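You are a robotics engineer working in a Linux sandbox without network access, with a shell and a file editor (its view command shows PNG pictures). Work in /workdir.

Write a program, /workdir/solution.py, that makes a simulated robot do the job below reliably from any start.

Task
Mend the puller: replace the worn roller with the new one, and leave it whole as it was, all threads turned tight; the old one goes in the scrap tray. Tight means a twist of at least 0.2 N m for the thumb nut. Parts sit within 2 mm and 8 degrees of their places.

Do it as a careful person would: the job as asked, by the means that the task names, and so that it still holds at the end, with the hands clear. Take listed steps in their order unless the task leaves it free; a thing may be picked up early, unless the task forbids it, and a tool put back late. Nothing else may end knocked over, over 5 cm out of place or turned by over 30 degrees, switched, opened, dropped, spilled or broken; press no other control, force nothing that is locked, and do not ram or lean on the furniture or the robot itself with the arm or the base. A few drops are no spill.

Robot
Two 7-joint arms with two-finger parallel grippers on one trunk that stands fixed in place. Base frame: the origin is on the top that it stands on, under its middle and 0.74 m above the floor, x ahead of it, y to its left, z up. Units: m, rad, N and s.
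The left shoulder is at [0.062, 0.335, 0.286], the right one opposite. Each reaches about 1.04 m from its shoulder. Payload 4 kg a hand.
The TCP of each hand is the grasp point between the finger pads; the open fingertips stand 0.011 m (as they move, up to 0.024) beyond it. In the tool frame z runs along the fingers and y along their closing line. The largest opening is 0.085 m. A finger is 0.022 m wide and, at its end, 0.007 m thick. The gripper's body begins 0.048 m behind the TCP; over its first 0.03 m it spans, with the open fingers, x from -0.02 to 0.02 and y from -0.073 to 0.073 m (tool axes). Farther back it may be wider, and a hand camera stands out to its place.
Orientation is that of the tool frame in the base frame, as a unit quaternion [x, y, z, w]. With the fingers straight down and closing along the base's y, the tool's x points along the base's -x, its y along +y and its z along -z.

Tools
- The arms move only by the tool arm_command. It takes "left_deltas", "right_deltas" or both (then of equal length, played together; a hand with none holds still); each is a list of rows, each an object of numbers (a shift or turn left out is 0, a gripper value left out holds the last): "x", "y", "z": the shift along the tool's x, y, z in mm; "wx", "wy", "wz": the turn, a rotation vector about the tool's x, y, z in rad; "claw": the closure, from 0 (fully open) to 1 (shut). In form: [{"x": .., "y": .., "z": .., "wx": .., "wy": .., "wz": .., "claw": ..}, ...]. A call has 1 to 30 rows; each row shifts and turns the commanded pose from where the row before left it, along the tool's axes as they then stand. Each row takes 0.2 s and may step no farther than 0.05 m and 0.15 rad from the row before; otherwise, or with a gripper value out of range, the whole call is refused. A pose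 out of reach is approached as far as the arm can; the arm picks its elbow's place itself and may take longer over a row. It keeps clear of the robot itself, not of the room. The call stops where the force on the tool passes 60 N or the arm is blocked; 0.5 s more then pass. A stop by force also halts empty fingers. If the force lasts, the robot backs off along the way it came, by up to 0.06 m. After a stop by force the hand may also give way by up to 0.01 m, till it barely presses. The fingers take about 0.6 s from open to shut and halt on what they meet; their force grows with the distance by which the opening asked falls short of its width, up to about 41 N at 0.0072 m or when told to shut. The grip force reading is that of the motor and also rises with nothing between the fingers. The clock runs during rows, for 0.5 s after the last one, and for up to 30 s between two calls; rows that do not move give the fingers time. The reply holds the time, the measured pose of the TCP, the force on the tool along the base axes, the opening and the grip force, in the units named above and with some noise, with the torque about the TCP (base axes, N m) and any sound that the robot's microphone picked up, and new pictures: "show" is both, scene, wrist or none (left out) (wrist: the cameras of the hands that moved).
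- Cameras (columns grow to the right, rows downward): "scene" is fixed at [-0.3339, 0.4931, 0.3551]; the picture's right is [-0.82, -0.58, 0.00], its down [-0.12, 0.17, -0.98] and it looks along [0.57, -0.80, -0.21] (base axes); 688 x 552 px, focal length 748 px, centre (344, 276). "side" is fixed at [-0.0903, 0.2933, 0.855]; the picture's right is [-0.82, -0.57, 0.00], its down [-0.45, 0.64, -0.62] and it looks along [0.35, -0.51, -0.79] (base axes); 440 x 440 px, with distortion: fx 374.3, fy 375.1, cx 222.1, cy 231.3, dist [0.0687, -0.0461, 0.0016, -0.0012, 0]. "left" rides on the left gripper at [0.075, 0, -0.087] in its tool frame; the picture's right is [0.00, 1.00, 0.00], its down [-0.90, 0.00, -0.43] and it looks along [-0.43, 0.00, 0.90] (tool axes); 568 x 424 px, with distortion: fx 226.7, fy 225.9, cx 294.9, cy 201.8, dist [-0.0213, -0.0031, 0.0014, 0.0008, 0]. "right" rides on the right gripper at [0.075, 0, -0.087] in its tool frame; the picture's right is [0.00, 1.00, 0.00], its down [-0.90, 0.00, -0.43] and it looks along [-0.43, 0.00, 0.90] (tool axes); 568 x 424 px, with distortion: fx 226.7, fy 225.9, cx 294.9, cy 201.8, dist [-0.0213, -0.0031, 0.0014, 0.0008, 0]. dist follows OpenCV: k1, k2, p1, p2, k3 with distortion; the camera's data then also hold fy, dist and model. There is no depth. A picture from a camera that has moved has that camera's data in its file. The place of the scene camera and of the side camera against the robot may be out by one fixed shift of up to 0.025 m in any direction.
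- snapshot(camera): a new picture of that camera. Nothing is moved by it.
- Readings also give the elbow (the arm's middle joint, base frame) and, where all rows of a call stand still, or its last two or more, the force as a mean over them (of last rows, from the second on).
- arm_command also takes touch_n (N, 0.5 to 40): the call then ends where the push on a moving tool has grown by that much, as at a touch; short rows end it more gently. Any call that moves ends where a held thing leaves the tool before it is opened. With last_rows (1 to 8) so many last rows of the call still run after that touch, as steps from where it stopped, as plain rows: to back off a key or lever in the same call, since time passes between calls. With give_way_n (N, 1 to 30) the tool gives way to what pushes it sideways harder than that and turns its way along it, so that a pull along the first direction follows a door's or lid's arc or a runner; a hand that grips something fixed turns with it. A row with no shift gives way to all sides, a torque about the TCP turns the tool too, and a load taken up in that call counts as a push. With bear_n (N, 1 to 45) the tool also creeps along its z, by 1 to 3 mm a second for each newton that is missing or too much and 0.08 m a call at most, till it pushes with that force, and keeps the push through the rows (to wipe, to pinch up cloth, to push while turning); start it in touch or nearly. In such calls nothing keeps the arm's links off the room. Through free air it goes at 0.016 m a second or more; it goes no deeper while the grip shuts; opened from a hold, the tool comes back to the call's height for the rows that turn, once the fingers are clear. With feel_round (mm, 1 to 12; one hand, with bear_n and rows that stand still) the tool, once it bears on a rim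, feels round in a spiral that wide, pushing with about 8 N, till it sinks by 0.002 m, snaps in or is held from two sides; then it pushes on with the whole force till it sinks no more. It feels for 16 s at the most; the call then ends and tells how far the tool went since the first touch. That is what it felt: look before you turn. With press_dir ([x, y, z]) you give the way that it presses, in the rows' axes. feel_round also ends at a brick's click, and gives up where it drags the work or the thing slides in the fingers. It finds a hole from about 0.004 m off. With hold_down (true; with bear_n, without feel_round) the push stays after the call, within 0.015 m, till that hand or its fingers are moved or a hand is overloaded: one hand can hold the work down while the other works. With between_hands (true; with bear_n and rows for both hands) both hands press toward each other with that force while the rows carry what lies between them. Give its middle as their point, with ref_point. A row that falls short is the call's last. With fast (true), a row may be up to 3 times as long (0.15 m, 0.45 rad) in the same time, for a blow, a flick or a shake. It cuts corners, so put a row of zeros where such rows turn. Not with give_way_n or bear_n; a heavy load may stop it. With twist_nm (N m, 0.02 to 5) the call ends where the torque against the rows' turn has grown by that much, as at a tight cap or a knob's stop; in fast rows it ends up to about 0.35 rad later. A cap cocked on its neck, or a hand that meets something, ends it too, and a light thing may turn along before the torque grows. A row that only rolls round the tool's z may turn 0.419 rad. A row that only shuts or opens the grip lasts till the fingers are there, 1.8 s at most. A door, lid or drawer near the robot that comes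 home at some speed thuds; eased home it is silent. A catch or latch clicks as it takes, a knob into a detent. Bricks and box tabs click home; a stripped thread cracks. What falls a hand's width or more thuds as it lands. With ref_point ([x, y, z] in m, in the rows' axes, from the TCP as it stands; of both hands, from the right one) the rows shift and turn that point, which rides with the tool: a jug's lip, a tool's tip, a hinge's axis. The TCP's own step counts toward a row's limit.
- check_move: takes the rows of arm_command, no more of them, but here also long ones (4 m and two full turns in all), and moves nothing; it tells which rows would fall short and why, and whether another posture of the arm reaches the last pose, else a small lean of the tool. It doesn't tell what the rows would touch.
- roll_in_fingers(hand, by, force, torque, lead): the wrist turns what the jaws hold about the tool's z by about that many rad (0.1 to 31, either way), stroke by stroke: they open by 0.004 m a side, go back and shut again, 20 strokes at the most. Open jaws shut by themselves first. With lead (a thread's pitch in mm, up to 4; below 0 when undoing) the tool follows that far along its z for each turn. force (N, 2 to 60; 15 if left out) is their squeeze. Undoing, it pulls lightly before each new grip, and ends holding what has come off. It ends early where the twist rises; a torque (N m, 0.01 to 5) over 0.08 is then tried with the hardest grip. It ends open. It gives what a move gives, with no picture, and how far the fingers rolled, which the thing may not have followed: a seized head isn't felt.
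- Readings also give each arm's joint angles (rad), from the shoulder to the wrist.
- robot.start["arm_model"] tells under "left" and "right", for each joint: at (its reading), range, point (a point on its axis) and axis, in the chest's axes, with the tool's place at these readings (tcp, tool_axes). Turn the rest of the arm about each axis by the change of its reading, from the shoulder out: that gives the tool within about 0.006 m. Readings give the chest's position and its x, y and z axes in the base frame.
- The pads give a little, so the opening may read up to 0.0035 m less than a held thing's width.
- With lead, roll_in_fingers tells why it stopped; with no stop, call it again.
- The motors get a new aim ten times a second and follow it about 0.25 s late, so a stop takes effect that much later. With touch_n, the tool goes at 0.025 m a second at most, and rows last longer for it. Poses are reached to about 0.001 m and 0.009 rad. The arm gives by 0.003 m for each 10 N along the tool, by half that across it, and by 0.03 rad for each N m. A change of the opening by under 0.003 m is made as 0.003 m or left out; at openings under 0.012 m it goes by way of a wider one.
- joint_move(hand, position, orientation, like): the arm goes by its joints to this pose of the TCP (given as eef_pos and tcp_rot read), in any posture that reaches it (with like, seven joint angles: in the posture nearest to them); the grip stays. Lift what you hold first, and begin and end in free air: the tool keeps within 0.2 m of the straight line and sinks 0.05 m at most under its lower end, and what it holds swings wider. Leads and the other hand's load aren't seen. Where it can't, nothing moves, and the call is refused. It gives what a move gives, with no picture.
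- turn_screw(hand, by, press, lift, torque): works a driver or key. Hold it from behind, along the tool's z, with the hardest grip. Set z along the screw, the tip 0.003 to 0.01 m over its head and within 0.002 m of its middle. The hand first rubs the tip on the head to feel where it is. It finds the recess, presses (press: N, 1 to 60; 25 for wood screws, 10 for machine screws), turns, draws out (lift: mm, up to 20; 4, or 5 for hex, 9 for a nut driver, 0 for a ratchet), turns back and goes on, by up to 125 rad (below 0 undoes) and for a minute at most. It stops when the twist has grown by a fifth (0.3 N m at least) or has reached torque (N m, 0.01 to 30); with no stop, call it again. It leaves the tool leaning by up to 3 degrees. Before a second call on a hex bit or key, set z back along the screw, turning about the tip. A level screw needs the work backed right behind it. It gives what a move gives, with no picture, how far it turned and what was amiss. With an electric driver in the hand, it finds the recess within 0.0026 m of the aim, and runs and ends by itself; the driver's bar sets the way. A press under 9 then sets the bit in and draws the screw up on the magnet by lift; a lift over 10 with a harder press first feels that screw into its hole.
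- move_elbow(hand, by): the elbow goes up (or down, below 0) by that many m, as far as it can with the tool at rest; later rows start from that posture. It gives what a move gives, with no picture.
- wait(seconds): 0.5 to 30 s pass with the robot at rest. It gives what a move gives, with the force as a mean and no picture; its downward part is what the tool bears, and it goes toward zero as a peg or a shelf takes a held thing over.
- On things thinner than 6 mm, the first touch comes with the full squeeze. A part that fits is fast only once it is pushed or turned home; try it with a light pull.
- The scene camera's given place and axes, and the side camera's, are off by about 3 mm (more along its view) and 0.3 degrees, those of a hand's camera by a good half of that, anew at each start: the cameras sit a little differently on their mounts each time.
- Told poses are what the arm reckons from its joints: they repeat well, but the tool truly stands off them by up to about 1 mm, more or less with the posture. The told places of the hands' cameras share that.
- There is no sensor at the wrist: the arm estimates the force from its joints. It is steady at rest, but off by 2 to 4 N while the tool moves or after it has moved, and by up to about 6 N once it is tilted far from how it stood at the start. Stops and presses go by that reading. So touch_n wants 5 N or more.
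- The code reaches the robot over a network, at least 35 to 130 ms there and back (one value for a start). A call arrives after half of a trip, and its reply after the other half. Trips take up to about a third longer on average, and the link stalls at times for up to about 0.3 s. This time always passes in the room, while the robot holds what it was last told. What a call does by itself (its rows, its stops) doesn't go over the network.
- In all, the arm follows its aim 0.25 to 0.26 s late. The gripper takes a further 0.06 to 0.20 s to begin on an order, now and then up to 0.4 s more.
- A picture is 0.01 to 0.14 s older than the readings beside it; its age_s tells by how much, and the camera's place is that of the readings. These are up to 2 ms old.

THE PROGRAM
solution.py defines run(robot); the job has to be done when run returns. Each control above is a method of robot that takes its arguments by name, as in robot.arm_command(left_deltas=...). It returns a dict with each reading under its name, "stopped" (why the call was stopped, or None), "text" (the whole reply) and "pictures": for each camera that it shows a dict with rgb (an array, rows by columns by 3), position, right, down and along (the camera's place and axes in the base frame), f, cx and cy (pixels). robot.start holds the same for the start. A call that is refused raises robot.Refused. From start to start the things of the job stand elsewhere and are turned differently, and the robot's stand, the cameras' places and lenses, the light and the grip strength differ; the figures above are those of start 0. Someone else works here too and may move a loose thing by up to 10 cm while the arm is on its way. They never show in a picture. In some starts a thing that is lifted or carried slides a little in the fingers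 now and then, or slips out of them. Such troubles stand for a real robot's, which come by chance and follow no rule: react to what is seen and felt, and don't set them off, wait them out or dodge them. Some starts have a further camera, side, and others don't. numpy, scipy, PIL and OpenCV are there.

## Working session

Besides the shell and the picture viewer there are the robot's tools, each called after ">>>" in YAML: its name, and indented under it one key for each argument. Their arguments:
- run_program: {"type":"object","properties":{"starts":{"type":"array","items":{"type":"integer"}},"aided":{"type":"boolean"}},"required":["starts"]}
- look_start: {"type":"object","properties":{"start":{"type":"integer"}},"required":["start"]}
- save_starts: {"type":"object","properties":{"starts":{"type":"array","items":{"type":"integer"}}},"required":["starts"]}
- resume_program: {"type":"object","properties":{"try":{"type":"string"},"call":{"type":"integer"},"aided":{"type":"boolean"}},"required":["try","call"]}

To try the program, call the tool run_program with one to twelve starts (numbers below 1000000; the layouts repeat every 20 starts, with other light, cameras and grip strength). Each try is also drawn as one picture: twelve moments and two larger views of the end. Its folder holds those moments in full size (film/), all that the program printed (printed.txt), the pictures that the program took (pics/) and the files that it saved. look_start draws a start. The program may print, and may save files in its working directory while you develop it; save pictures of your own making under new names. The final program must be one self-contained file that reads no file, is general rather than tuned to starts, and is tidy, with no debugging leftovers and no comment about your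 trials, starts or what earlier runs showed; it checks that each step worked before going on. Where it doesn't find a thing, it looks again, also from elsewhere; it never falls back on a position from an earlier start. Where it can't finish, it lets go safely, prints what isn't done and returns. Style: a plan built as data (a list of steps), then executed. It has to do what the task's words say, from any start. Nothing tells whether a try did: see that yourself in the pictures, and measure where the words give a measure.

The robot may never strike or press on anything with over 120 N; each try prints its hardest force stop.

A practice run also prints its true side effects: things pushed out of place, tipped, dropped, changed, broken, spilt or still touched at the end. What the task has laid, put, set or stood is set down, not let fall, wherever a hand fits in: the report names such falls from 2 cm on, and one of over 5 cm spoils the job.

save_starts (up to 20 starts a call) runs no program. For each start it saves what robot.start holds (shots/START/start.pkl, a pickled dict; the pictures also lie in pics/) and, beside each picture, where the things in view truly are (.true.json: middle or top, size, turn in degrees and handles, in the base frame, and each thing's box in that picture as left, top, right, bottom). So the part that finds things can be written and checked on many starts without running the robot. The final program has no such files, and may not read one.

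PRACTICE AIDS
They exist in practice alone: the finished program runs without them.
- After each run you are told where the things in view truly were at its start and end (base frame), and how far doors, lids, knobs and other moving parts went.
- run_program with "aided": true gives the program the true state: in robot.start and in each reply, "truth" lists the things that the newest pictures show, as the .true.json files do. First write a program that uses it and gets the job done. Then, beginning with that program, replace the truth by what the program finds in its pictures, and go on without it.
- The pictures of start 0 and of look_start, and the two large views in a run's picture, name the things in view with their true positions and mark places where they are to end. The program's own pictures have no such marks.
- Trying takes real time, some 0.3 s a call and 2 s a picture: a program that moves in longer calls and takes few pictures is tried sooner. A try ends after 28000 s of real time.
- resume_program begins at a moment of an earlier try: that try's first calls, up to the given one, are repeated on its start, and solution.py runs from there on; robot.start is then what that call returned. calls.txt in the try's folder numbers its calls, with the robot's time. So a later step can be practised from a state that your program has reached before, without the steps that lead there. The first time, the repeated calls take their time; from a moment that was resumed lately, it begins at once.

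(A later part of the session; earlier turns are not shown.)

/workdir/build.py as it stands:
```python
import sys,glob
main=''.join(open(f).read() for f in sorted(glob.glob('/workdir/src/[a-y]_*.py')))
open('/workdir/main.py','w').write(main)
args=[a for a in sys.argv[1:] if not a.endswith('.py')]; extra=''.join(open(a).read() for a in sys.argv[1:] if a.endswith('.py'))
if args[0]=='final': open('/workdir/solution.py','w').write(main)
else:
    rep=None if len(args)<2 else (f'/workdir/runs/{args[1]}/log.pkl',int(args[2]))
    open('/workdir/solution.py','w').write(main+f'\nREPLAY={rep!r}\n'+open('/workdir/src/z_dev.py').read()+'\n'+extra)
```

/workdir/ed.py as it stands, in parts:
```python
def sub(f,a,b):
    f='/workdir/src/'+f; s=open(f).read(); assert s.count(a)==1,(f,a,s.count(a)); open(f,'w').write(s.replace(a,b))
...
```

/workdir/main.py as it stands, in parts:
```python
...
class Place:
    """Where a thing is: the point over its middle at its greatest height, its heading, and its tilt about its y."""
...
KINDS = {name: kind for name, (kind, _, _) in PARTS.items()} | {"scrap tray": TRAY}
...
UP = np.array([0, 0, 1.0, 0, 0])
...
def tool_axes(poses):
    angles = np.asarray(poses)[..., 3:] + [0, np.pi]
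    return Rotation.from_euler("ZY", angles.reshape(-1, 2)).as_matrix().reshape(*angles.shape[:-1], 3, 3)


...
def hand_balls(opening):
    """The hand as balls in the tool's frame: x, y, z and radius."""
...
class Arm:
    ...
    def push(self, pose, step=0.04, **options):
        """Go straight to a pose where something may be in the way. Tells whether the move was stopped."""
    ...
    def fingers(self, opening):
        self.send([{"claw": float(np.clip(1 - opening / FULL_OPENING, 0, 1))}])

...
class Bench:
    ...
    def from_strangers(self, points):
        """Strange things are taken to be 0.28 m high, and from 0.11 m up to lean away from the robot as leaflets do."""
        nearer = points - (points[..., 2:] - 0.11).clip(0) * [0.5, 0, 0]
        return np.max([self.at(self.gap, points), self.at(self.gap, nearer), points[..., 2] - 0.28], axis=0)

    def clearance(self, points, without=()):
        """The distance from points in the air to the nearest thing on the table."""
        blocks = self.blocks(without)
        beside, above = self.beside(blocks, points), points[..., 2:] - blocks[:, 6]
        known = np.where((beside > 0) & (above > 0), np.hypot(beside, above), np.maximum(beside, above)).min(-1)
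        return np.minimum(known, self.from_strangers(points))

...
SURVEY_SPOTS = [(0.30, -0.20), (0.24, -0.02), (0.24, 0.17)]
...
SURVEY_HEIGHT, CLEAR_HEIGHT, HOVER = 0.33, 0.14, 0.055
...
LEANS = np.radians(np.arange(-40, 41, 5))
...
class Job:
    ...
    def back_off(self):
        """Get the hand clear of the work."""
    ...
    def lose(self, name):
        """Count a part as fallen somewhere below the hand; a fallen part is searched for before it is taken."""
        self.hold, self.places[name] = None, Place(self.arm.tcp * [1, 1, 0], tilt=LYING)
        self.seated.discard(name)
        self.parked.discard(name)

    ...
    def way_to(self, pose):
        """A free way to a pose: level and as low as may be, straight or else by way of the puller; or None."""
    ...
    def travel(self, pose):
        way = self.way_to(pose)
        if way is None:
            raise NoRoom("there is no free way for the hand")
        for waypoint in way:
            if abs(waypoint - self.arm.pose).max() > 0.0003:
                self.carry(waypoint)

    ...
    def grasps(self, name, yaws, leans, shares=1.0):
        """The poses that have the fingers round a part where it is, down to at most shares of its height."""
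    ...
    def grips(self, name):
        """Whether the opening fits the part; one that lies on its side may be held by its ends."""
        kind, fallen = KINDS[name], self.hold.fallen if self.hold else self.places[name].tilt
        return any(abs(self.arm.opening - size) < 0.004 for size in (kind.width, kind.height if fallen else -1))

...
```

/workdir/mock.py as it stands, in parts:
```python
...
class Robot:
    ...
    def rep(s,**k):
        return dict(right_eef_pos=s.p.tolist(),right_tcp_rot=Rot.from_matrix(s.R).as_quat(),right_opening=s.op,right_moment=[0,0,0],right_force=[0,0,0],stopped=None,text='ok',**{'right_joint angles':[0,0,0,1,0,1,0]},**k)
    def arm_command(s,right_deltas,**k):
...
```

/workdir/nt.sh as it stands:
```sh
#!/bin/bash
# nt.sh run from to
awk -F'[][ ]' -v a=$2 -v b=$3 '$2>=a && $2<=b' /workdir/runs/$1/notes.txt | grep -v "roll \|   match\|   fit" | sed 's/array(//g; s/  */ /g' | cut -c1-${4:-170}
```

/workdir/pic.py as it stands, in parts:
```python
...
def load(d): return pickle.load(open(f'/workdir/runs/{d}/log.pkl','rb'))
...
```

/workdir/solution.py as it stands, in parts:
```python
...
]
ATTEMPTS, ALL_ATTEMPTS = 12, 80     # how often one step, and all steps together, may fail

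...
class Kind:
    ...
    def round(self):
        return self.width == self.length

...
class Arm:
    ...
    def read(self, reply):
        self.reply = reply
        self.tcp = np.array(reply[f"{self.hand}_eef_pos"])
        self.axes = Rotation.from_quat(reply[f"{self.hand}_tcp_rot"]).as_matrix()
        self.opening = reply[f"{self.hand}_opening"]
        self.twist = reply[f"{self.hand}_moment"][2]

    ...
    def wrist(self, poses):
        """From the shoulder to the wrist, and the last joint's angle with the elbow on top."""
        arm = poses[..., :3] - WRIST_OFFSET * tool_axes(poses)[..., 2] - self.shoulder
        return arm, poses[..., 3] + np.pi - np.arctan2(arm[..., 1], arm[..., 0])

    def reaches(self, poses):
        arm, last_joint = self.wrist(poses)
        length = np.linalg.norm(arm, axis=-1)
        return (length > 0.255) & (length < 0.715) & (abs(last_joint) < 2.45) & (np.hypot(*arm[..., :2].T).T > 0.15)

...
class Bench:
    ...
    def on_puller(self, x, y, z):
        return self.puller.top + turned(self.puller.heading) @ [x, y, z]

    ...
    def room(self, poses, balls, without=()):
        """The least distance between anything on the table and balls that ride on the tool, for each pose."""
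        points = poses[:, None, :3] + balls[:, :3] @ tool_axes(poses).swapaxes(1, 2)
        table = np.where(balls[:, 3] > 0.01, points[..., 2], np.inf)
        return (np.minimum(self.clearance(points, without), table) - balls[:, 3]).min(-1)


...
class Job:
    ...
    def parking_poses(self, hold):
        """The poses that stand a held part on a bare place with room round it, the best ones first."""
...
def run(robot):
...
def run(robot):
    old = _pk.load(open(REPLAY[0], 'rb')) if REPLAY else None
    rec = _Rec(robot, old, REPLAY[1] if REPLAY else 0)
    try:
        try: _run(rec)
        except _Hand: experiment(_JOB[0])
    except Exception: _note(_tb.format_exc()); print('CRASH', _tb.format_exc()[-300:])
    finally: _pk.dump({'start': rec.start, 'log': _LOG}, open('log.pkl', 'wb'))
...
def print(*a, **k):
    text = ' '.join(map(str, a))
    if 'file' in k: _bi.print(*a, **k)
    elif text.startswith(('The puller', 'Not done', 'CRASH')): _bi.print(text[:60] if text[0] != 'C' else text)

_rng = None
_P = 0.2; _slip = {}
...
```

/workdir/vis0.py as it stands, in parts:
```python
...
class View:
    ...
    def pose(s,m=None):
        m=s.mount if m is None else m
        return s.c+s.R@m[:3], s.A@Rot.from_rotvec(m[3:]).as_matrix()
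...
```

```bash
cd /workdir && ./nt.sh 025_start260 54 92 200 | head -40; echo ......; ./nt.sh 025_start262 379 676 190 | grep -v "sightings\|best" | head -70
```

```text
[54 t157] free True [ 3.7 -3.7] [-0.5, -1.6, 0.4]
[54 t157] hold right thumb nut [ 0.3 0. 11.6] lean 0 op 0.0256 grip 35.8
[54 t157] STEP take_off right thumb nut
[56 t158] best [233. -91.3 26.6] [-90. 0.] of 479
[57 t160] STOP stopped in row 5 (right hand): the held thing left the tool; the commanded pose is now the measured one [214.3 -79.4 128.1]
[57 t160] TROUBLE stopped in row 5 (right hand): the held thing left the tool; the commanded pose is now the measured one
[59 t162] STEP take_off right thumb nut
[60 t162] best [ 214.3 -104.4 220. ] [-90. 0.] of 639
[63 t165] sightings right thumb nut []
[64 t165] best [ 214.3 -274.4 240. ] [-90. 0.] of 436
[67 t169] sightings right thumb nut [[ -2.7, -245.4, 10.2])]
[68 t169] best [ 0.8 -232.5 83.4] [-105. -30.] of 93
[73 t178] sightings right thumb nut [[ -5.7, -239.4, 10.2])]
[74 t178] best [ -16.2 -233.4 152. ] [-30. -15.] of 48
[77 t184] posture ([ -7.1, -246. , 15. ]), [0., 0.])) [('thumb nut', [-0.007, -0.247, 0.008], 108.0, 0)]
[79 t204] best [ -9.5 -236.8 27.4] [-75. -30.] of 19
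[82 t207] locate right thumb nut True [ -7.2 -246.1 15. ] truth [ -7. -247. 8.] yaw 108.0 tilt 0
[84 t209] locate right thumb nut True [ -7.4 -246.1 15. ] truth [ -7. -247. 8.] yaw 108.0 tilt 0
[86 t212] hold right thumb nut [-2. 0. 16.] lean -30 op 0.0259 grip 35.9
[87 t213] TROUBLE there is no room for the hand
[88 t221] STEP take_off right thumb nut
[88 t221] TROUBLE there is no room for the hand
[88 t221] STEP take_off right thumb nut
[88 t221] TROUBLE there is no room for the hand
[88 t221] STEP take_off right thumb nut
[88 t221] TROUBLE there is no room for the hand
[88 t221] STEP take_off right thumb nut
[88 t221] TROUBLE there is no room for the hand
[88 t221] STEP take_off right thumb nut
[88 t221] TROUBLE there is no room for the hand
[88 t221] STEP take_off right thumb nut
[88 t221] TROUBLE there is no room for the hand
[88 t221] STEP take_off right thumb nut
[88 t221] TROUBLE there is no room for the hand
[88 t221] STEP take_off right thumb nut
[88 t221] TROUBLE there is no room for the hand
[88 t221] STEP take_off right thumb nut
[88 t221] TROUBLE there is no room for the hand
[88 t221] STEP take_off right thumb nut
[88 t221] TROUBLE there is no room for the hand
......
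[379 t697] SLIP bearing plate [116.2 -73.5 124.1] op 0.0
[379 t697] TROUBLE slip
[381 t699] STEP take_off bearing plate
[435 t776] locate bearing plate True [129.4 -33.6 8. ] truth [130. -30. 14.] yaw -61.0 tilt 20
[441 t785] STOP stopped in row 13 (right hand): the force on the tool changed by as much as was asked; the commanded pose now lies on the row's line, as far along as [129.1 -33.8 43.2]
[441 t785] push [129.4 -33.6 27.9] off [-0.3 -0.2 15.3] F [1.1, -0.3, 1.7]
[443 t788] push [111.7 -15.9 40.2] off [-0.6 0.1 0.1] F [2.8, -0.6, 2.2]
[443 t788] TROUBLE there is no room for the hand
[445 t792] STEP take_off bearing plate
[464 t821] locate bearing plate False [123.1 -15.8 8. ] truth [123. -19. 13.] yaw -62.0 tilt 10
[496 t865] TROUBLE the bearing plate is nowhere to be seen
[497 t867] STEP take_off bearing plate
[520 t901] locate bearing plate True [122.6 -18.6 8. ] truth [123. -19. 13.] yaw -62.0 tilt 10
[525 t906] locate bearing plate True [122.5 -19.9 8. ] truth [123. -19. 13.] yaw -62.0 tilt 10
[527 t908] locate bearing plate True [121.9 -19.7 8. ] truth [123. -19. 13.] yaw -62.0 tilt 10
[528 t910] STOP stopped in row 2 (right hand): the force on the tool changed by as much as was asked; the commanded pose now lies on the row's line, as far along as t [123.4 -19.7 33.4]
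[528 t910] TROUBLE stopped in row 2 (right hand): the force on the tool changed by as much as was asked; the commanded pose now lies on the row's line, as far along as the tool got
[530 t913] STEP take_off bearing plate
[534 t916] locate bearing plate True [122.6 -19.8 8. ] truth [123. -19. 13.] yaw -62.0 tilt 10
[536 t918] locate bearing plate True [121.8 -19.7 8. ] truth [123. -19. 13.] yaw -62.0 tilt 10
[537 t920] STOP stopped in row 2 (right hand): the force on the tool changed by as much as was asked; the commanded pose now lies on the row's line, as far along as t [122.7 -20.2 33.1]
[537 t920] TROUBLE stopped in row 2 (right hand): the force on the tool changed by as much as was asked; the commanded pose now lies on the row's line, as far along as the tool got
[539 t923] STEP take_off bearing plate
[543 t926] locate bearing plate True [122.4 -19.7 8. ] truth [123. -19. 13.] yaw -62.0 tilt 10
[545 t928] locate bearing plate True [121.7 -19.7 8. ] truth [123. -19. 13.] yaw -62.0 tilt 10
[546 t930] STOP stopped in row 2 (right hand): the force on the tool changed by as much as was asked; the commanded pose now lies on the row's line, as far along as t [123. -19.4 33.1]
[546 t930] TROUBLE stopped in row 2 (right hand): the force on the tool changed by as much as was asked; the commanded pose now lies on the row's line, as far along as the tool got
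[548 t934] STEP take_off bearing plate
[552 t937] locate bearing plate True [122.5 -19.7 8. ] truth [123. -19. 13.] yaw -62.0 tilt 10
[554 t939] locate bearing plate True [121.8 -19.8 8. ] truth [123. -19. 13.] yaw -62.0 tilt 10
[555 t940] STOP stopped in row 2 (right hand): the force on the tool changed by as much as was asked; the commanded pose now lies on the row's line, as far along as t [123.6 -19.7 33.2]
[555 t940] TROUBLE stopped in row 2 (right hand): the force on the tool changed by as much as was asked; the commanded pose now lies on the row's line, as far along as the tool got
[557 t944] STEP take_off bearing plate
[561 t947] locate bearing plate True [122.3 -19.6 8. ] truth [123. -19. 13.] yaw -62.0 tilt 10
[563 t949] locate bearing plate True [121.9 -19.6 8. ] truth [123. -19. 13.] yaw -62.0 tilt 10
[564 t951] STOP stopped in row 2 (right hand): the force on the tool changed by as much as was asked; the commanded pose now lies on the row's line, as far along as t [123.9 -19.2 33.1]
[564 t951] TROUBLE stopped in row 2 (right hand): the force on the tool changed by as much as was asked; the commanded pose now lies on the row's line, as far along as the tool got
[566 t954] STEP take_off bearing plate
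[570 t957] locate bearing plate True [122.4 -19.5 8. ] truth [123. -19. 13.] yaw -62.0 tilt 10
[572 t959] locate bearing plate True [121.7 -19.7 8. ] truth [123. -19. 13.] yaw -62.0 tilt 10
[573 t961] STOP stopped in row 2 (right hand): the force on the tool changed by as much as was asked; the commanded pose now lies on the row's line, as far along as t [122.9 -19.1 33.2]
[573 t961] TROUBLE stopped in row 2 (right hand): the force on the tool changed by as much as was asked; the commanded pose now lies on the row's line, as far along as the tool got
[575 t964] STEP take_off bearing plate
[579 t968] locate bearing plate True [123.9 -22.4 8. ] truth [123. -19. 13.] yaw -62.0 tilt 10
[585 t978] STOP stopped in row 13 (right hand): the force on the tool changed by as much as was asked; the commanded pose now lies on the row's line, as far along as [124. -22.1 43.1]
[585 t978] push [123.9 -22.4 27.9] off [ 0.1 0.3 15.2] F [1.6, -1.1, 1.5]
[587 t980] push [114.4 -45.4 40.1] off [0.3 0.2 0.4] F [3.7, 1.6, 0.2]
[587 t980] TROUBLE there is no room for the hand
[589 t984] STEP take_off bearing plate
[620 t1027] locate bearing plate True [112.5 -30.1 8. ] truth [116. -28. 11.] yaw -62.0 tilt 19
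[626 t1034] locate bearing plate True [115.1 -28. 8. ] truth [116. -28. 11.] yaw -62.0 tilt 19
[633 t1045] locate bearing plate True [114.5 -27.7 8. ] truth [116. -28. 11.] yaw -62.0 tilt 19
[635 t1047] locate bearing plate True [114.6 -27. 8. ] truth [116. -28. 11.] yaw -62.0 tilt 19
[637 t1050] hold bearing plate [-0.9 0. 16.6] lean -5 op 0.0439 grip 41.4
[641 t1054] TEXT heard: thud
[642 t1056] SLIP bearing plate [198.5 11.9 129.2] op 0.0
[642 t1056] TROUBLE slip
[644 t1058] STEP take_off bearing plate
[659 t1083] locate bearing plate True [111.6 -23.7 8. ] truth [112. -24. 4.] yaw -62.0 tilt 0
[664 t1088] locate bearing plate True [111.6 -23.8 8. ] truth [112. -24. 4.] yaw -62.0 tilt 0
[666 t1090] locate bearing plate True [111.4 -23.9 8. ] truth [112. -24. 4.] yaw -62.0 tilt 0
[668 t1093] hold bearing plate [ 0. 0. 17.7] lean 10 op 0.0439 grip 41.4
[673 t1100] SLIP bearing plate [246.8 55.3 200.8] op 0.0
[673 t1100] TROUBLE slip
[674 t1101] STEP withdraw
```

```bash
cd /workdir && cat > dbg.py <<'E'
"""Replay a run's log offline with that run's own solution.py up to call N; gives the module and the job."""
import sys,os,pickle,types,numpy as np
def replay(run,upto):
    src=open(f'/workdir/runs/{run}/solution.py').read()
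    cut=src.find("_rng = None")
    tail=src[cut:] if cut>0 else ''
    m=types.ModuleType('sol'); sys.modules['sol']=m
    os.makedirs('/tmp/dbg',exist_ok=True); os.chdir('/tmp/dbg')
    exec(compile(src,'sol','exec'),m.__dict__)
    m.REPLAY=(f'/workdir/runs/{run}/log.pkl',upto); out=[]
    m.experiment=lambda job: out.append(job)
    class R:
        class Refused(Exception): pass
    m.run(R()); os.chdir('/workdir')
    return m,out[0]
E
cat > t_260.py <<'E'
from dbg import *
m,job=replay('025_start260',88)
arm,b=job.arm,job.bench
print(arm.pose,np.degrees(arm.pose[3:]),job.hold and job.hold.lean, arm.reply['right_joint angles'])
balls=job.balls()
for z in np.arange(0.06,0.36,0.03):
    p=arm.pose.copy(); p[2]=z
    a,lj=arm.wrist(p)
    print(round(z,2),arm.reaches(p[None]),np.linalg.norm(a).round(3),np.hypot(*a[:2]).round(3),lj.round(2),b.room(p[None],balls)*1000)
P=job.parking_poses(job.hold); print(len(P),P[:3]*[1000,1000,1000,57.3,57.3])
hub=b.on_puller(0.035,0,0)
for z in (0.14,0.2,0.26):
    s=arm.pose.copy(); s[2]=z; e=s.copy(); e[:2]=hub[:2]
    w=np.linspace(s,e,12); print(z,arm.reaches(w)*1,(b.room(w,balls)*1000).round(0))
E
time python3 t_260.py
```

```text
[-0.  -0.2  0.1 -1.3 -0.5] [-75. -30.] -0.5235987755982988 [-0.36, -0.524, -1.991, 2.347, -0.365, 1.14, 0.524]
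0.06 [ True] 0.269 0.266 -0.16 [14.2]
0.09 [ True] 0.276 0.266 -0.16 [14.2]
0.12 [ True] 0.285 0.266 -0.16 [14.2]
0.15 [ True] 0.297 0.266 -0.16 [14.2]
0.18 [ True] 0.311 0.266 -0.16 [14.2]
0.21 [ True] 0.328 0.266 -0.16 [14.2]
0.24 [ True] 0.346 0.266 -0.16 [14.2]
0.27 [ True] 0.366 0.266 -0.16 [14.2]
0.3 [ True] 0.388 0.266 -0.16 [14.2]
0.33 [ True] 0.41 0.266 -0.16 [14.2]
136 [[ 233.  -144.3   27.9  -90.   -30. ]
 [ 242.  -144.3   27.9  -90.   -30. ]
 [ 242.  -153.3   27.9  -90.   -30. ]]
0.14 [1 1 1 1 1 1 1 1 1 1 1 1] [ 14. -10. -33. -47. -35. -12.  11.  29.  24.  24.  26.  37.]
0.2 [1 1 1 1 1 1 1 1 1 1 1 1] [ 14. -10. -33. -47. -35. -12.  11.  32.  44.  58.  74.  58.]
0.26 [1 1 1 1 1 1 1 1 1 1 1 1] [ 14. -10. -33. -47. -35. -12.  11.  32.  44.  58.  74.  58.]
real	1m31.061s
user	1m28.661s
sys	0m2.527s
```

```bash
cd /workdir && cat ed.py && cp -r src src_025 && python3 - <<'E'
from ed import *
between(D,'    def way_to(self, pose):','    def travel(self, pose):','''    def way_to(self, pose):
        """A free way to a pose: level and as low as may be, straight or else by way of an open spot; or None."""
        start, balls = self.arm.pose, self.balls()
        if np.linalg.norm((pose - start) * [1, 1, 0, 0.1, 0.3]) < 0.006:
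            return [pose]
        hub, room_now = self.bench.on_puller(0.035, 0, 0)[:2], self.bench.room(start[None], balls)
        heights = np.arange(min(start[2], pose[2]), 0.36, 0.01)
        heights = sorted([start[2], pose[2], *heights], key=lambda z: abs(z - start[2]) + abs(z - pose[2]) - z / 99)
        for height, spot in [*product(heights, (None, hub)), *product(heights[::4], SURVEY_SPOTS)]:
            between = [] if spot is None else [[*spot, height, *end[3:]] for end in (start, pose)]
            corners = np.array([start, *between, pose])
            corners[:, 2] = height
            poses = np.concatenate([np.linspace(a, b, int(np.linalg.norm((b - a) * [1, 1, 0, 0.1, 0.3]) / 0.008) + 2)
                                    for a, b in zip(corners, corners[1:])])
            if self.arm.reaches(poses[1:]).all():
                room = self.bench.room(poses, balls)
                wanted = np.clip(min(room[0], room[-1]) - 0.001, 0.004 + 0.008 * (height < 0.12), 0.012)
                gaining = room > room_now - 0.001 + 0.002 * np.arange(len(room))
                if ((room > wanted) | gaining & (height >= 0.12)).all():
                    return [*corners, pose]
        return None

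''')
E
cat >> dbg.py <<'E'

def state(run,upto):
    """The job's state at that call, rebuilt on the current main.py."""
    import main as M
    f=f'/tmp/dbg/{run}_{upto}.pkl'
    if not os.path.exists(f):
        m,job=replay(run,upto)
        for a in (job.arm,job.idle_arm): a.robot=None
        open(f,'wb').write(pickle.dumps(job))
    class U(pickle.Unpickler):
        def find_class(s,mod,name): return getattr(M,name) if mod=='sol' else super().find_class(mod,name)
    return M,U(open(f,'rb')).load()
E
cat > t_260.py <<'E'
from dbg import *
import time
M,job=state('025_start260',88)
P=job.parking_poses(job.hold)
t=time.time(); w=job.way_to(P[0]+M.UP*0.035); print(time.time()-t); print(w and (np.array(w)*[1000,1000,1000,57.3,57.3]).round())
E
python3 build.py dev && time python3 t_260.py
```

```text
def sub(f,a,b):
    f='/workdir/src/'+f; s=open(f).read(); assert s.count(a)==1,(f,a,s.count(a)); open(f,'w').write(s.replace(a,b))
def between(f,a,b,new):
    f='/workdir/src/'+f; s=open(f).read(); assert s.count(a)==1,(f,a,s.count(a)); i=s.index(a); j=s.index(b,i+1); open(f,'w').write(s[:i]+new+s[j:])
A,B,C,D,Z='a_shapes.py','b_vision.py','c_arm.py','d_job.py','z_dev.py'
0.3524162769317627
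None
real	1m32.184s
user	1m30.070s
sys	0m2.299s
```

```bash
cd /workdir && cat > t_260.py <<'E'
from dbg import *
import time
M,job=state('025_start260',88)
arm,b=job.arm,job.bench; balls=job.balls()
print(arm.pose, b.robot)
for z in (0.06,0.14,0.2,0.26):
  for v in [(0.3,-0.2),(0.3,-0.25)]:
    s=arm.pose.copy(); s[2]=z; e=s.copy(); e[:2]=v
    w=np.linspace(s,e,16); print(z,v,arm.reaches(w)*1,(b.room(w,balls)*1000).round(0))
s=arm.pose.copy(); s[2]=0.2; e=s.copy(); e[:2]=(0.3,-0.2); w=np.linspace(s,e,16)
pts=w[3,:3]+balls[:,:3]@M.tool_axes(w[3]).T
r=b.clearance(pts)-balls[:,3]; i=r.argmin(); print(balls[i]*1000,pts[i]*1000,r[i]*1000, b.from_strangers(pts)[i]*1000)
E
python3 t_260.py; ./nt.sh 025_start260 64 82 200 | grep best;  python3 - <<'E'
import pickle,numpy as np
L=pickle.load(open('/workdir/runs/025_start260/log.pkl','rb'))['log']
for i in range(64,88):
    n,k,r=L[i]
    if 'right_eef_pos' in r and n!='check_move': print(i+1,n,np.round(np.array(r['right_eef_pos'])*1000),r['right_joint angles'])
E
```

```text
[-0.00963762 -0.23690049  0.14       -1.30899694 -0.52359878] [(np.float64(0.0601), np.float64(-0.3301), 0, 0, 0, 0.052, 0.4), (np.float64(0.0601), np.float64(0.3299), 0, 0, 0, 0.066, 0.6), (0, 0, 0, 0, 0, 0.055, 0.1), (-0.035, 0, 0, 0.09, 0.03, 0, 0.135), (-0.12, 0, 0, 0.1, 0, 0.025, 0.7)]
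0.06 (0.3, -0.2) [1 1 1 1 1 1 1 1 1 1 1 1 1 1 1 1] [ 14.  12.  10.  13.   2.   2.   2.   5.  18.  29.  14.   4.   5.   7.
  -6. -30.]
0.06 (0.3, -0.25) [1 1 0 0 0 0 0 0 0 0 1 1 1 1 1 1] [ 14.  15.  17.  15.   4.   2.   2.  10.  24.  27.  10.   4.   4.   9.
  -6. -28.]
0.14 (0.3, -0.2) [1 1 1 1 1 1 1 1 1 1 1 1 1 1 1 1] [14. 12. 10. 13. 21. 32. 41. 54. 67. 76. 85. 84. 70. 52. 31. 10.]
0.14 (0.3, -0.25) [1 1 1 1 1 1 1 1 1 1 1 1 1 1 1 1] [14. 15. 17. 17. 14. 16. 24. 36. 41. 49. 59. 72. 73. 53. 33. 12.]
0.2 (0.3, -0.2) [1 1 1 1 1 1 1 1 1 1 1 1 1 1 1 1] [ 14.  12.  10.  13.  21.  32.  41.  54.  67.  76.  87. 101.  99.  82.
  61.  40.]
0.2 (0.3, -0.25) [1 1 1 1 1 1 1 1 1 1 1 1 1 1 1 1] [14. 15. 17. 17. 14. 16. 24. 36. 41. 49. 59. 72. 86. 83. 62. 42.]
0.26 (0.3, -0.2) [1 1 1 1 1 1 1 1 1 1 1 1 1 1 1 1] [ 14.  12.  10.  13.  21.  32.  41.  54.  67.  76.  87. 101. 115. 111.
  90.  69.]
0.26 (0.3, -0.25) [1 1 1 1 1 1 1 1 1 1 1 1 1 1 1 1] [ 14.  15.  17.  17.  14.  16.  24.  36.  41.  49.  59.  72.  86. 102.
  91.  71.]
[   0.    0. -310.   48.] [ 12.17295424 -79.80189209 468.46787517] 13.043250558661338 261.2929390550001
[64 t165] best [ 214.3 -274.4 240. ] [-90. 0.] of 436
[68 t169] best [ 0.8 -232.5 83.4] [-105. -30.] of 93
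[74 t178] best [ -16.2 -233.4 152. ] [-30. -15.] of 48
[79 t204] best [ -9.5 -236.8 27.4] [-75. -30.] of 19
65 arm_command [ 214. -104.  240.] [-0.328, 0.168, -1.428, 2.065, 0.194, 1.063, 0.377]
66 arm_command [ 215. -274.  240.] [-1.22, 0.648, -2.248, 2.297, 0.51, 1.312, 0.293]
67 arm_command [ 215. -274.  240.] [-1.215, 0.642, -2.243, 2.295, 0.506, 1.316, 0.293]
69 arm_command [174.  26. 240.] [-1.079, -0.447, -1.936, 1.799, -0.443, 1.213, 0.845]
70 arm_command [175.  25. 240.] [-1.361, -0.824, -2.037, 1.351, -0.428, 1.824, 0.632]
71 arm_command [   2. -233.  240.] [-0.168, -0.246, -1.529, 2.222, -0.241, 1.47, 0.106]
72 arm_command [   2. -234.   83.] [-0.82, -0.714, -2.058, 2.47, -0.656, 1.026, 0.686]
73 arm_command [   1. -234.   83.] [-0.817, -0.71, -2.056, 2.471, -0.656, 1.025, 0.684]
75 arm_command [   0. -233.  152.] [-0.604, -0.487, -1.859, 2.388, -0.422, 1.206, 0.422]
76 arm_command [ -16. -233.  152.] [0.234, -0.124, -1.967, 2.454, -0.007, 0.88, 0.438]
77 arm_command [ -16. -233.  152.] [0.232, -0.127, -1.967, 2.454, -0.009, 0.88, 0.44]
78 arm_command [ -16. -233.  152.] [0.232, -0.127, -1.967, 2.454, -0.009, 0.88, 0.44]
80 arm_command [ -10. -237.  152.] [-0.33, -0.49, -1.955, 2.332, -0.339, 1.178, 0.506]
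81 arm_command [  -9. -237.   82.] [-0.511, -0.702, -2.135, 2.41, -0.553, 0.977, 0.719]
82 arm_command [  -9. -237.   82.] [-0.508, -0.696, -2.131, 2.414, -0.553, 0.974, 0.717]
83 arm_command [ -10. -236.   48.] [-0.593, -0.794, -2.239, 2.433, -0.677, 0.878, 0.806]
84 arm_command [ -10. -236.   48.] [-0.593, -0.792, -2.239, 2.435, -0.679, 0.876, 0.808]
85 arm_command [  -9. -238.   28.] [-0.634, -0.852, -2.297, 2.443, -0.759, 0.826, 0.869]
86 arm_command [ -10. -237.   28.] [-0.634, -0.852, -2.295, 2.44, -0.757, 0.829, 0.867]
87 arm_command [ -10. -236.   44.] [-0.6, -0.806, -2.246, 2.436, -0.696, 0.867, 0.824]
88 arm_command [  -9. -237.  140.] [-0.36, -0.524, -1.991, 2.347, -0.365, 1.14, 0.524]
```

```bash
cd /workdir && python3 - <<'E'
from ed import *
between(D,'    def way_to(self, pose):','    def travel(self, pose):','''    def way_to(self, pose):
        """A free way to a pose: level and as low as may be, straight or else by way of an open spot.

        Where all ways are narrow it is the widest one, and where all are blocked None.
        """
        start, balls, widest, width = self.arm.pose, self.balls(), None, 0.005
        if np.linalg.norm((pose - start) * [1, 1, 0, 0.1, 0.3]) < 0.006:
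            return [pose]
        hub, room_now = self.bench.on_puller(0.035, 0, 0)[:2], self.bench.room(start[None], balls)
        heights = np.arange(min(start[2], pose[2]), 0.36, 0.01)
        heights = sorted([start[2], pose[2], *heights], key=lambda z: abs(z - start[2]) + abs(z - pose[2]) - z / 99)
        for height, spot in [*product(heights, (None, hub)), *product(heights[::4], SURVEY_SPOTS)]:
            between = [] if spot is None else [[*spot, height, *end[3:]] for end in (start, pose)]
            corners = np.array([start, *between, pose])
            corners[:, 2] = height
            poses = np.concatenate([np.linspace(a, b, int(np.linalg.norm((b - a) * [1, 1, 0, 0.1, 0.3]) / 0.008) + 2)
                                    for a, b in zip(corners, corners[1:])])
            if self.arm.reaches(poses[1:]).all():
                room = self.bench.room(poses, balls)
                wanted = np.clip(min(room[0], room[-1]) - 0.001, 0.004 + 0.008 * (height < 0.12), 0.012)
                gaining = room > room_now - 0.001 + 0.002 * np.arange(len(room))
                if ((room > wanted) | gaining & (height >= 0.12)).all():
                    return [*corners, pose]
                if height >= 0.12 and room.min() > width:
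                    widest, width = [*corners, pose], room.min()
        return widest

''')
between(D,'    def back_off(self):','    def lose(self, name):','''    def back_off(self):
        """Get the hand clear of the work."""
        arm = self.arm
        self.tried, self.failed = [], self.failed + self.tried
        if not self.still_holds():
            arm.fingers(arm.opening + 0.01)
        if arm.pose[2] < CLEAR_HEIGHT:
            arm.push(arm.pose + UP * (CLEAR_HEIGHT - arm.pose[2]), 0.012)
        self.still_holds()

    def still_holds(self):
        if self.hold and not self.grips(self.hold.name):
            self.lose(self.hold.name)
        return bool(self.hold)

''')
E
cat > t_260.py <<'E'
from dbg import *
import time
M,job=state('025_start260',88)
P=job.parking_poses(job.hold)
t=time.time(); w=job.way_to(P[0]+M.UP*0.035); print(time.time()-t); print(w and (np.array(w)*[1000,1000,1000,57.3,57.3]).round())
E
python3 build.py dev && time python3 t_260.py; ./nt.sh 025_start263 215 262 200 | grep -v sightings; ./nt.sh 025_start271 258 285 200
```

```text
0.35829806327819824
[[ -10. -237.  203.  -75.  -30.]
 [ 300. -200.  203.  -75.  -30.]
 [ 300. -200.  203.  -90.  -30.]
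 [ 233. -144.  203.  -90.  -30.]
 [ 233. -144.   63.  -90.  -30.]]
[215 t435] locate scrap tray True [ 308.7 -170.8 28. ] truth [ 308. -171. 14.] yaw -177.0 tilt 0
[220 t445] hold worn roller [-0.2 0. 5. ] lean 0 op 0.0359 grip 41.2
[222 t448] best [ 308.7 -170.6 39. ] [-90. 0.] of 180
[223 t450] TEXT heard: thud
[224 t452] SLIP worn roller [ 309. -170.8 136. ] op 0.0
[224 t452] TROUBLE slip
[226 t454] STEP scrap worn roller
[227 t454] best [ 296.2 -192.5 138. ] [-120. 0.] of 630
[230 t457] locate scrap tray True [ 306.2 -170.9 28. ] truth [ 308. -171. 14.] yaw -177.0 tilt 0
[231 t457] best [ 315.5 -194.9 220. ] [-75. 0.] of 625
[235 t461] best [ 323.5 -189.5 90.5] [-60. 0.] of 583
[239 t465] best [ 291.3 -183.5 90.5] [-135. 0.] of 295
[241 t469] posture ([ 309.8, -170.4, 34. ]), [0., 0.])) [('worn roller', [0.309, -0.171, 0.019], -89.0, 0), ('scrap tray', [0.308, -0.171, 0.014], -177.0, 0)]
[243 t479] best [ 309.8 -170.4 38.7] [-60. 0.] of 179
[246 t483] locate worn roller True [ 309.5 -170.4 34. ] truth [ 309. -171. 19.] yaw -89.0 tilt 0
[248 t485] locate worn roller True [ 309.3 -170.2 34. ] truth [ 309. -171. 19.] yaw -89.0 tilt 0
[250 t489] hold worn roller [-0.2 0. 4.7] lean 0 op 0.0359 grip 41.8
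[252 t490] best [ 306.1 -170.8 38.7] [-60. 0.] of 180
[254 t492] locate scrap tray True [ 309.1 -170.6 28. ] truth [ 307. -172. 14.] yaw -177.0 tilt 0
[256 t495] push [ 306.1 -170.8 37.7] off [-0.1 -0. 1.2] F [-1.0, -1.5, 4.2]
[259 t499] locate worn roller True [ 306.2 -170.9 34. ] truth [ 306. -171. 19.] yaw -88.0 tilt 0
[259 t499] STEP put_on new roller
[261 t500] best [358. -18. 34.7] [-45. 0.] of 100
[263 t478] SLIP bearing plate [139.6 75.5 115. ] op 0.0
[263 t478] TROUBLE slip
[265 t480] STEP put_on bearing plate
[275 t496] hold bearing plate [ 0.5 0. 13.9] lean 0 op 0.0462 grip 31.8
[276 t498] TROUBLE the arm fell short
[278 t500] SLIP bearing plate [139.7 75.2 154.7] op 0.0
[278 t500] STEP put_on bearing plate
[279 t500] best [ 52.8 142.6 21.9] [-120. 0.] of 1351
[280 t502] TROUBLE the bearing plate is not between the fingers
[281 t503] STEP put_on bearing plate
[282 t503] best [ 53. 117. 220.] [-90. 0.] of 614
[285 t506] sightings bearing plate []
real	0m1.132s
user	0m1.095s
sys	0m0.190s
```

```bash
cd /workdir && cat > t_269.py <<'E'
from dbg import *
from itertools import product
import copy
M,job=state('025_start269',433)
name='new roller'; kind=M.KINDS[name]; b=job.bench
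for top,h in (([317.4,48.3,50],44.1),([305.5,64.6,50],31.2),([306.7,62.9,50],33.6),([304,60,50],30)):
    place=job.places[name]=M.Place(np.array(top)/1000,np.radians(h),M.LYING)
    for label,yaws,w in (('dia',place.heading+np.pi*np.arange(-4,3),0.036),('ends',place.heading+np.pi/2+np.pi*np.arange(-4,3),0.030)):
        y,l,s=np.array(list(product(yaws,M.LEANS[abs(M.LEANS)<0.55],(1,0.65,0.45)))).T
        P=job.grasps(name,y,l,s); ok=job.arm.reaches(P)
        out=[]
        for slack in (0.014,0.008,0.005):
            r=b.room(P,M.hand_balls(w+slack),[name]); r[~ok]=-1; i=r.argmax(); out.append((round(r[i]*1000,1),round(np.degrees(l[i])),s[i].item()))
        print(top,label,out)
E
time python3 t_269.py | sed 's/np.float64//g'
```

```text
[317.4, 48.3, 50] dia [((-9.2), 0, 0.65), ((-7.1), 0, 0.65), ((-6.1), 0, 0.45)]
[317.4, 48.3, 50] ends [((-7.7), -5, 0.45), ((-6.9), 5, 0.45), ((-6.2), -5, 0.45)]
[305.5, 64.6, 50] dia [((-8.7), 30, 1.0), ((-10.6), -30, 1.0), ((-9.9), -30, 1.0)]
[305.5, 64.6, 50] ends [((-5.6), 0, 0.45), ((-4.3), 10, 0.45), ((-3.6), 10, 0.45)]
[306.7, 62.9, 50] dia [((-9.9), 30, 0.45), ((-9.7), 30, 0.45), ((-8.5), 30, 0.45)]
[306.7, 62.9, 50] ends [((-7.5), 30, 1.0), ((-5.5), 30, 0.65), ((-4.1), 30, 0.65)]
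[304, 60, 50] dia [((-10.4), -30, 0.45), ((-8.6), -30, 0.45), ((-7.9), 30, 0.65)]
[304, 60, 50] ends [((-4.4), 5, 0.45), ((-7.0), 5, 0.45), ((-7.4), -30, 1.0)]
real	1m52.141s
user	1m46.997s
sys	0m5.304s
```

```bash
cd /workdir && python3 - <<'E'
from ed import *
sub(A,'ATTEMPTS, ALL_ATTEMPTS = 12, 80','ATTEMPTS, ALL_ATTEMPTS = 18, 80')
E
python3 build.py dev && awk 'length>120 {print FILENAME": "FNR}' src/[a-d]*.py; timeout 300 python3 mock.py 0 15 2>&1 | cut -c1-200; tail -3 solution.py
```

```text
0 ok 8s choices [2719, 1941, 564, 470, 1089, 544, 525, 395, 303, 1290] roller [[-90.0, 0.0], [-45.0, 10.0], [-90.0, -30.0], [-135.0, -30.0], [-90.0, 0.0]] zmax 0.16
15 ok 6s choices [938, 446, 289, 225, 503, 237, 205, 106, 35, 27] roller [[-90.0, 0.0], [-90.0, -5.0], [-105.0, -5.0]] zmax 0.23
    if 'file' in k: _bi.print(*a, **k)
    elif text.startswith(('The puller', 'Not done', 'CRASH')): _bi.print(text[:60] if text[0] != 'C' else text)
```

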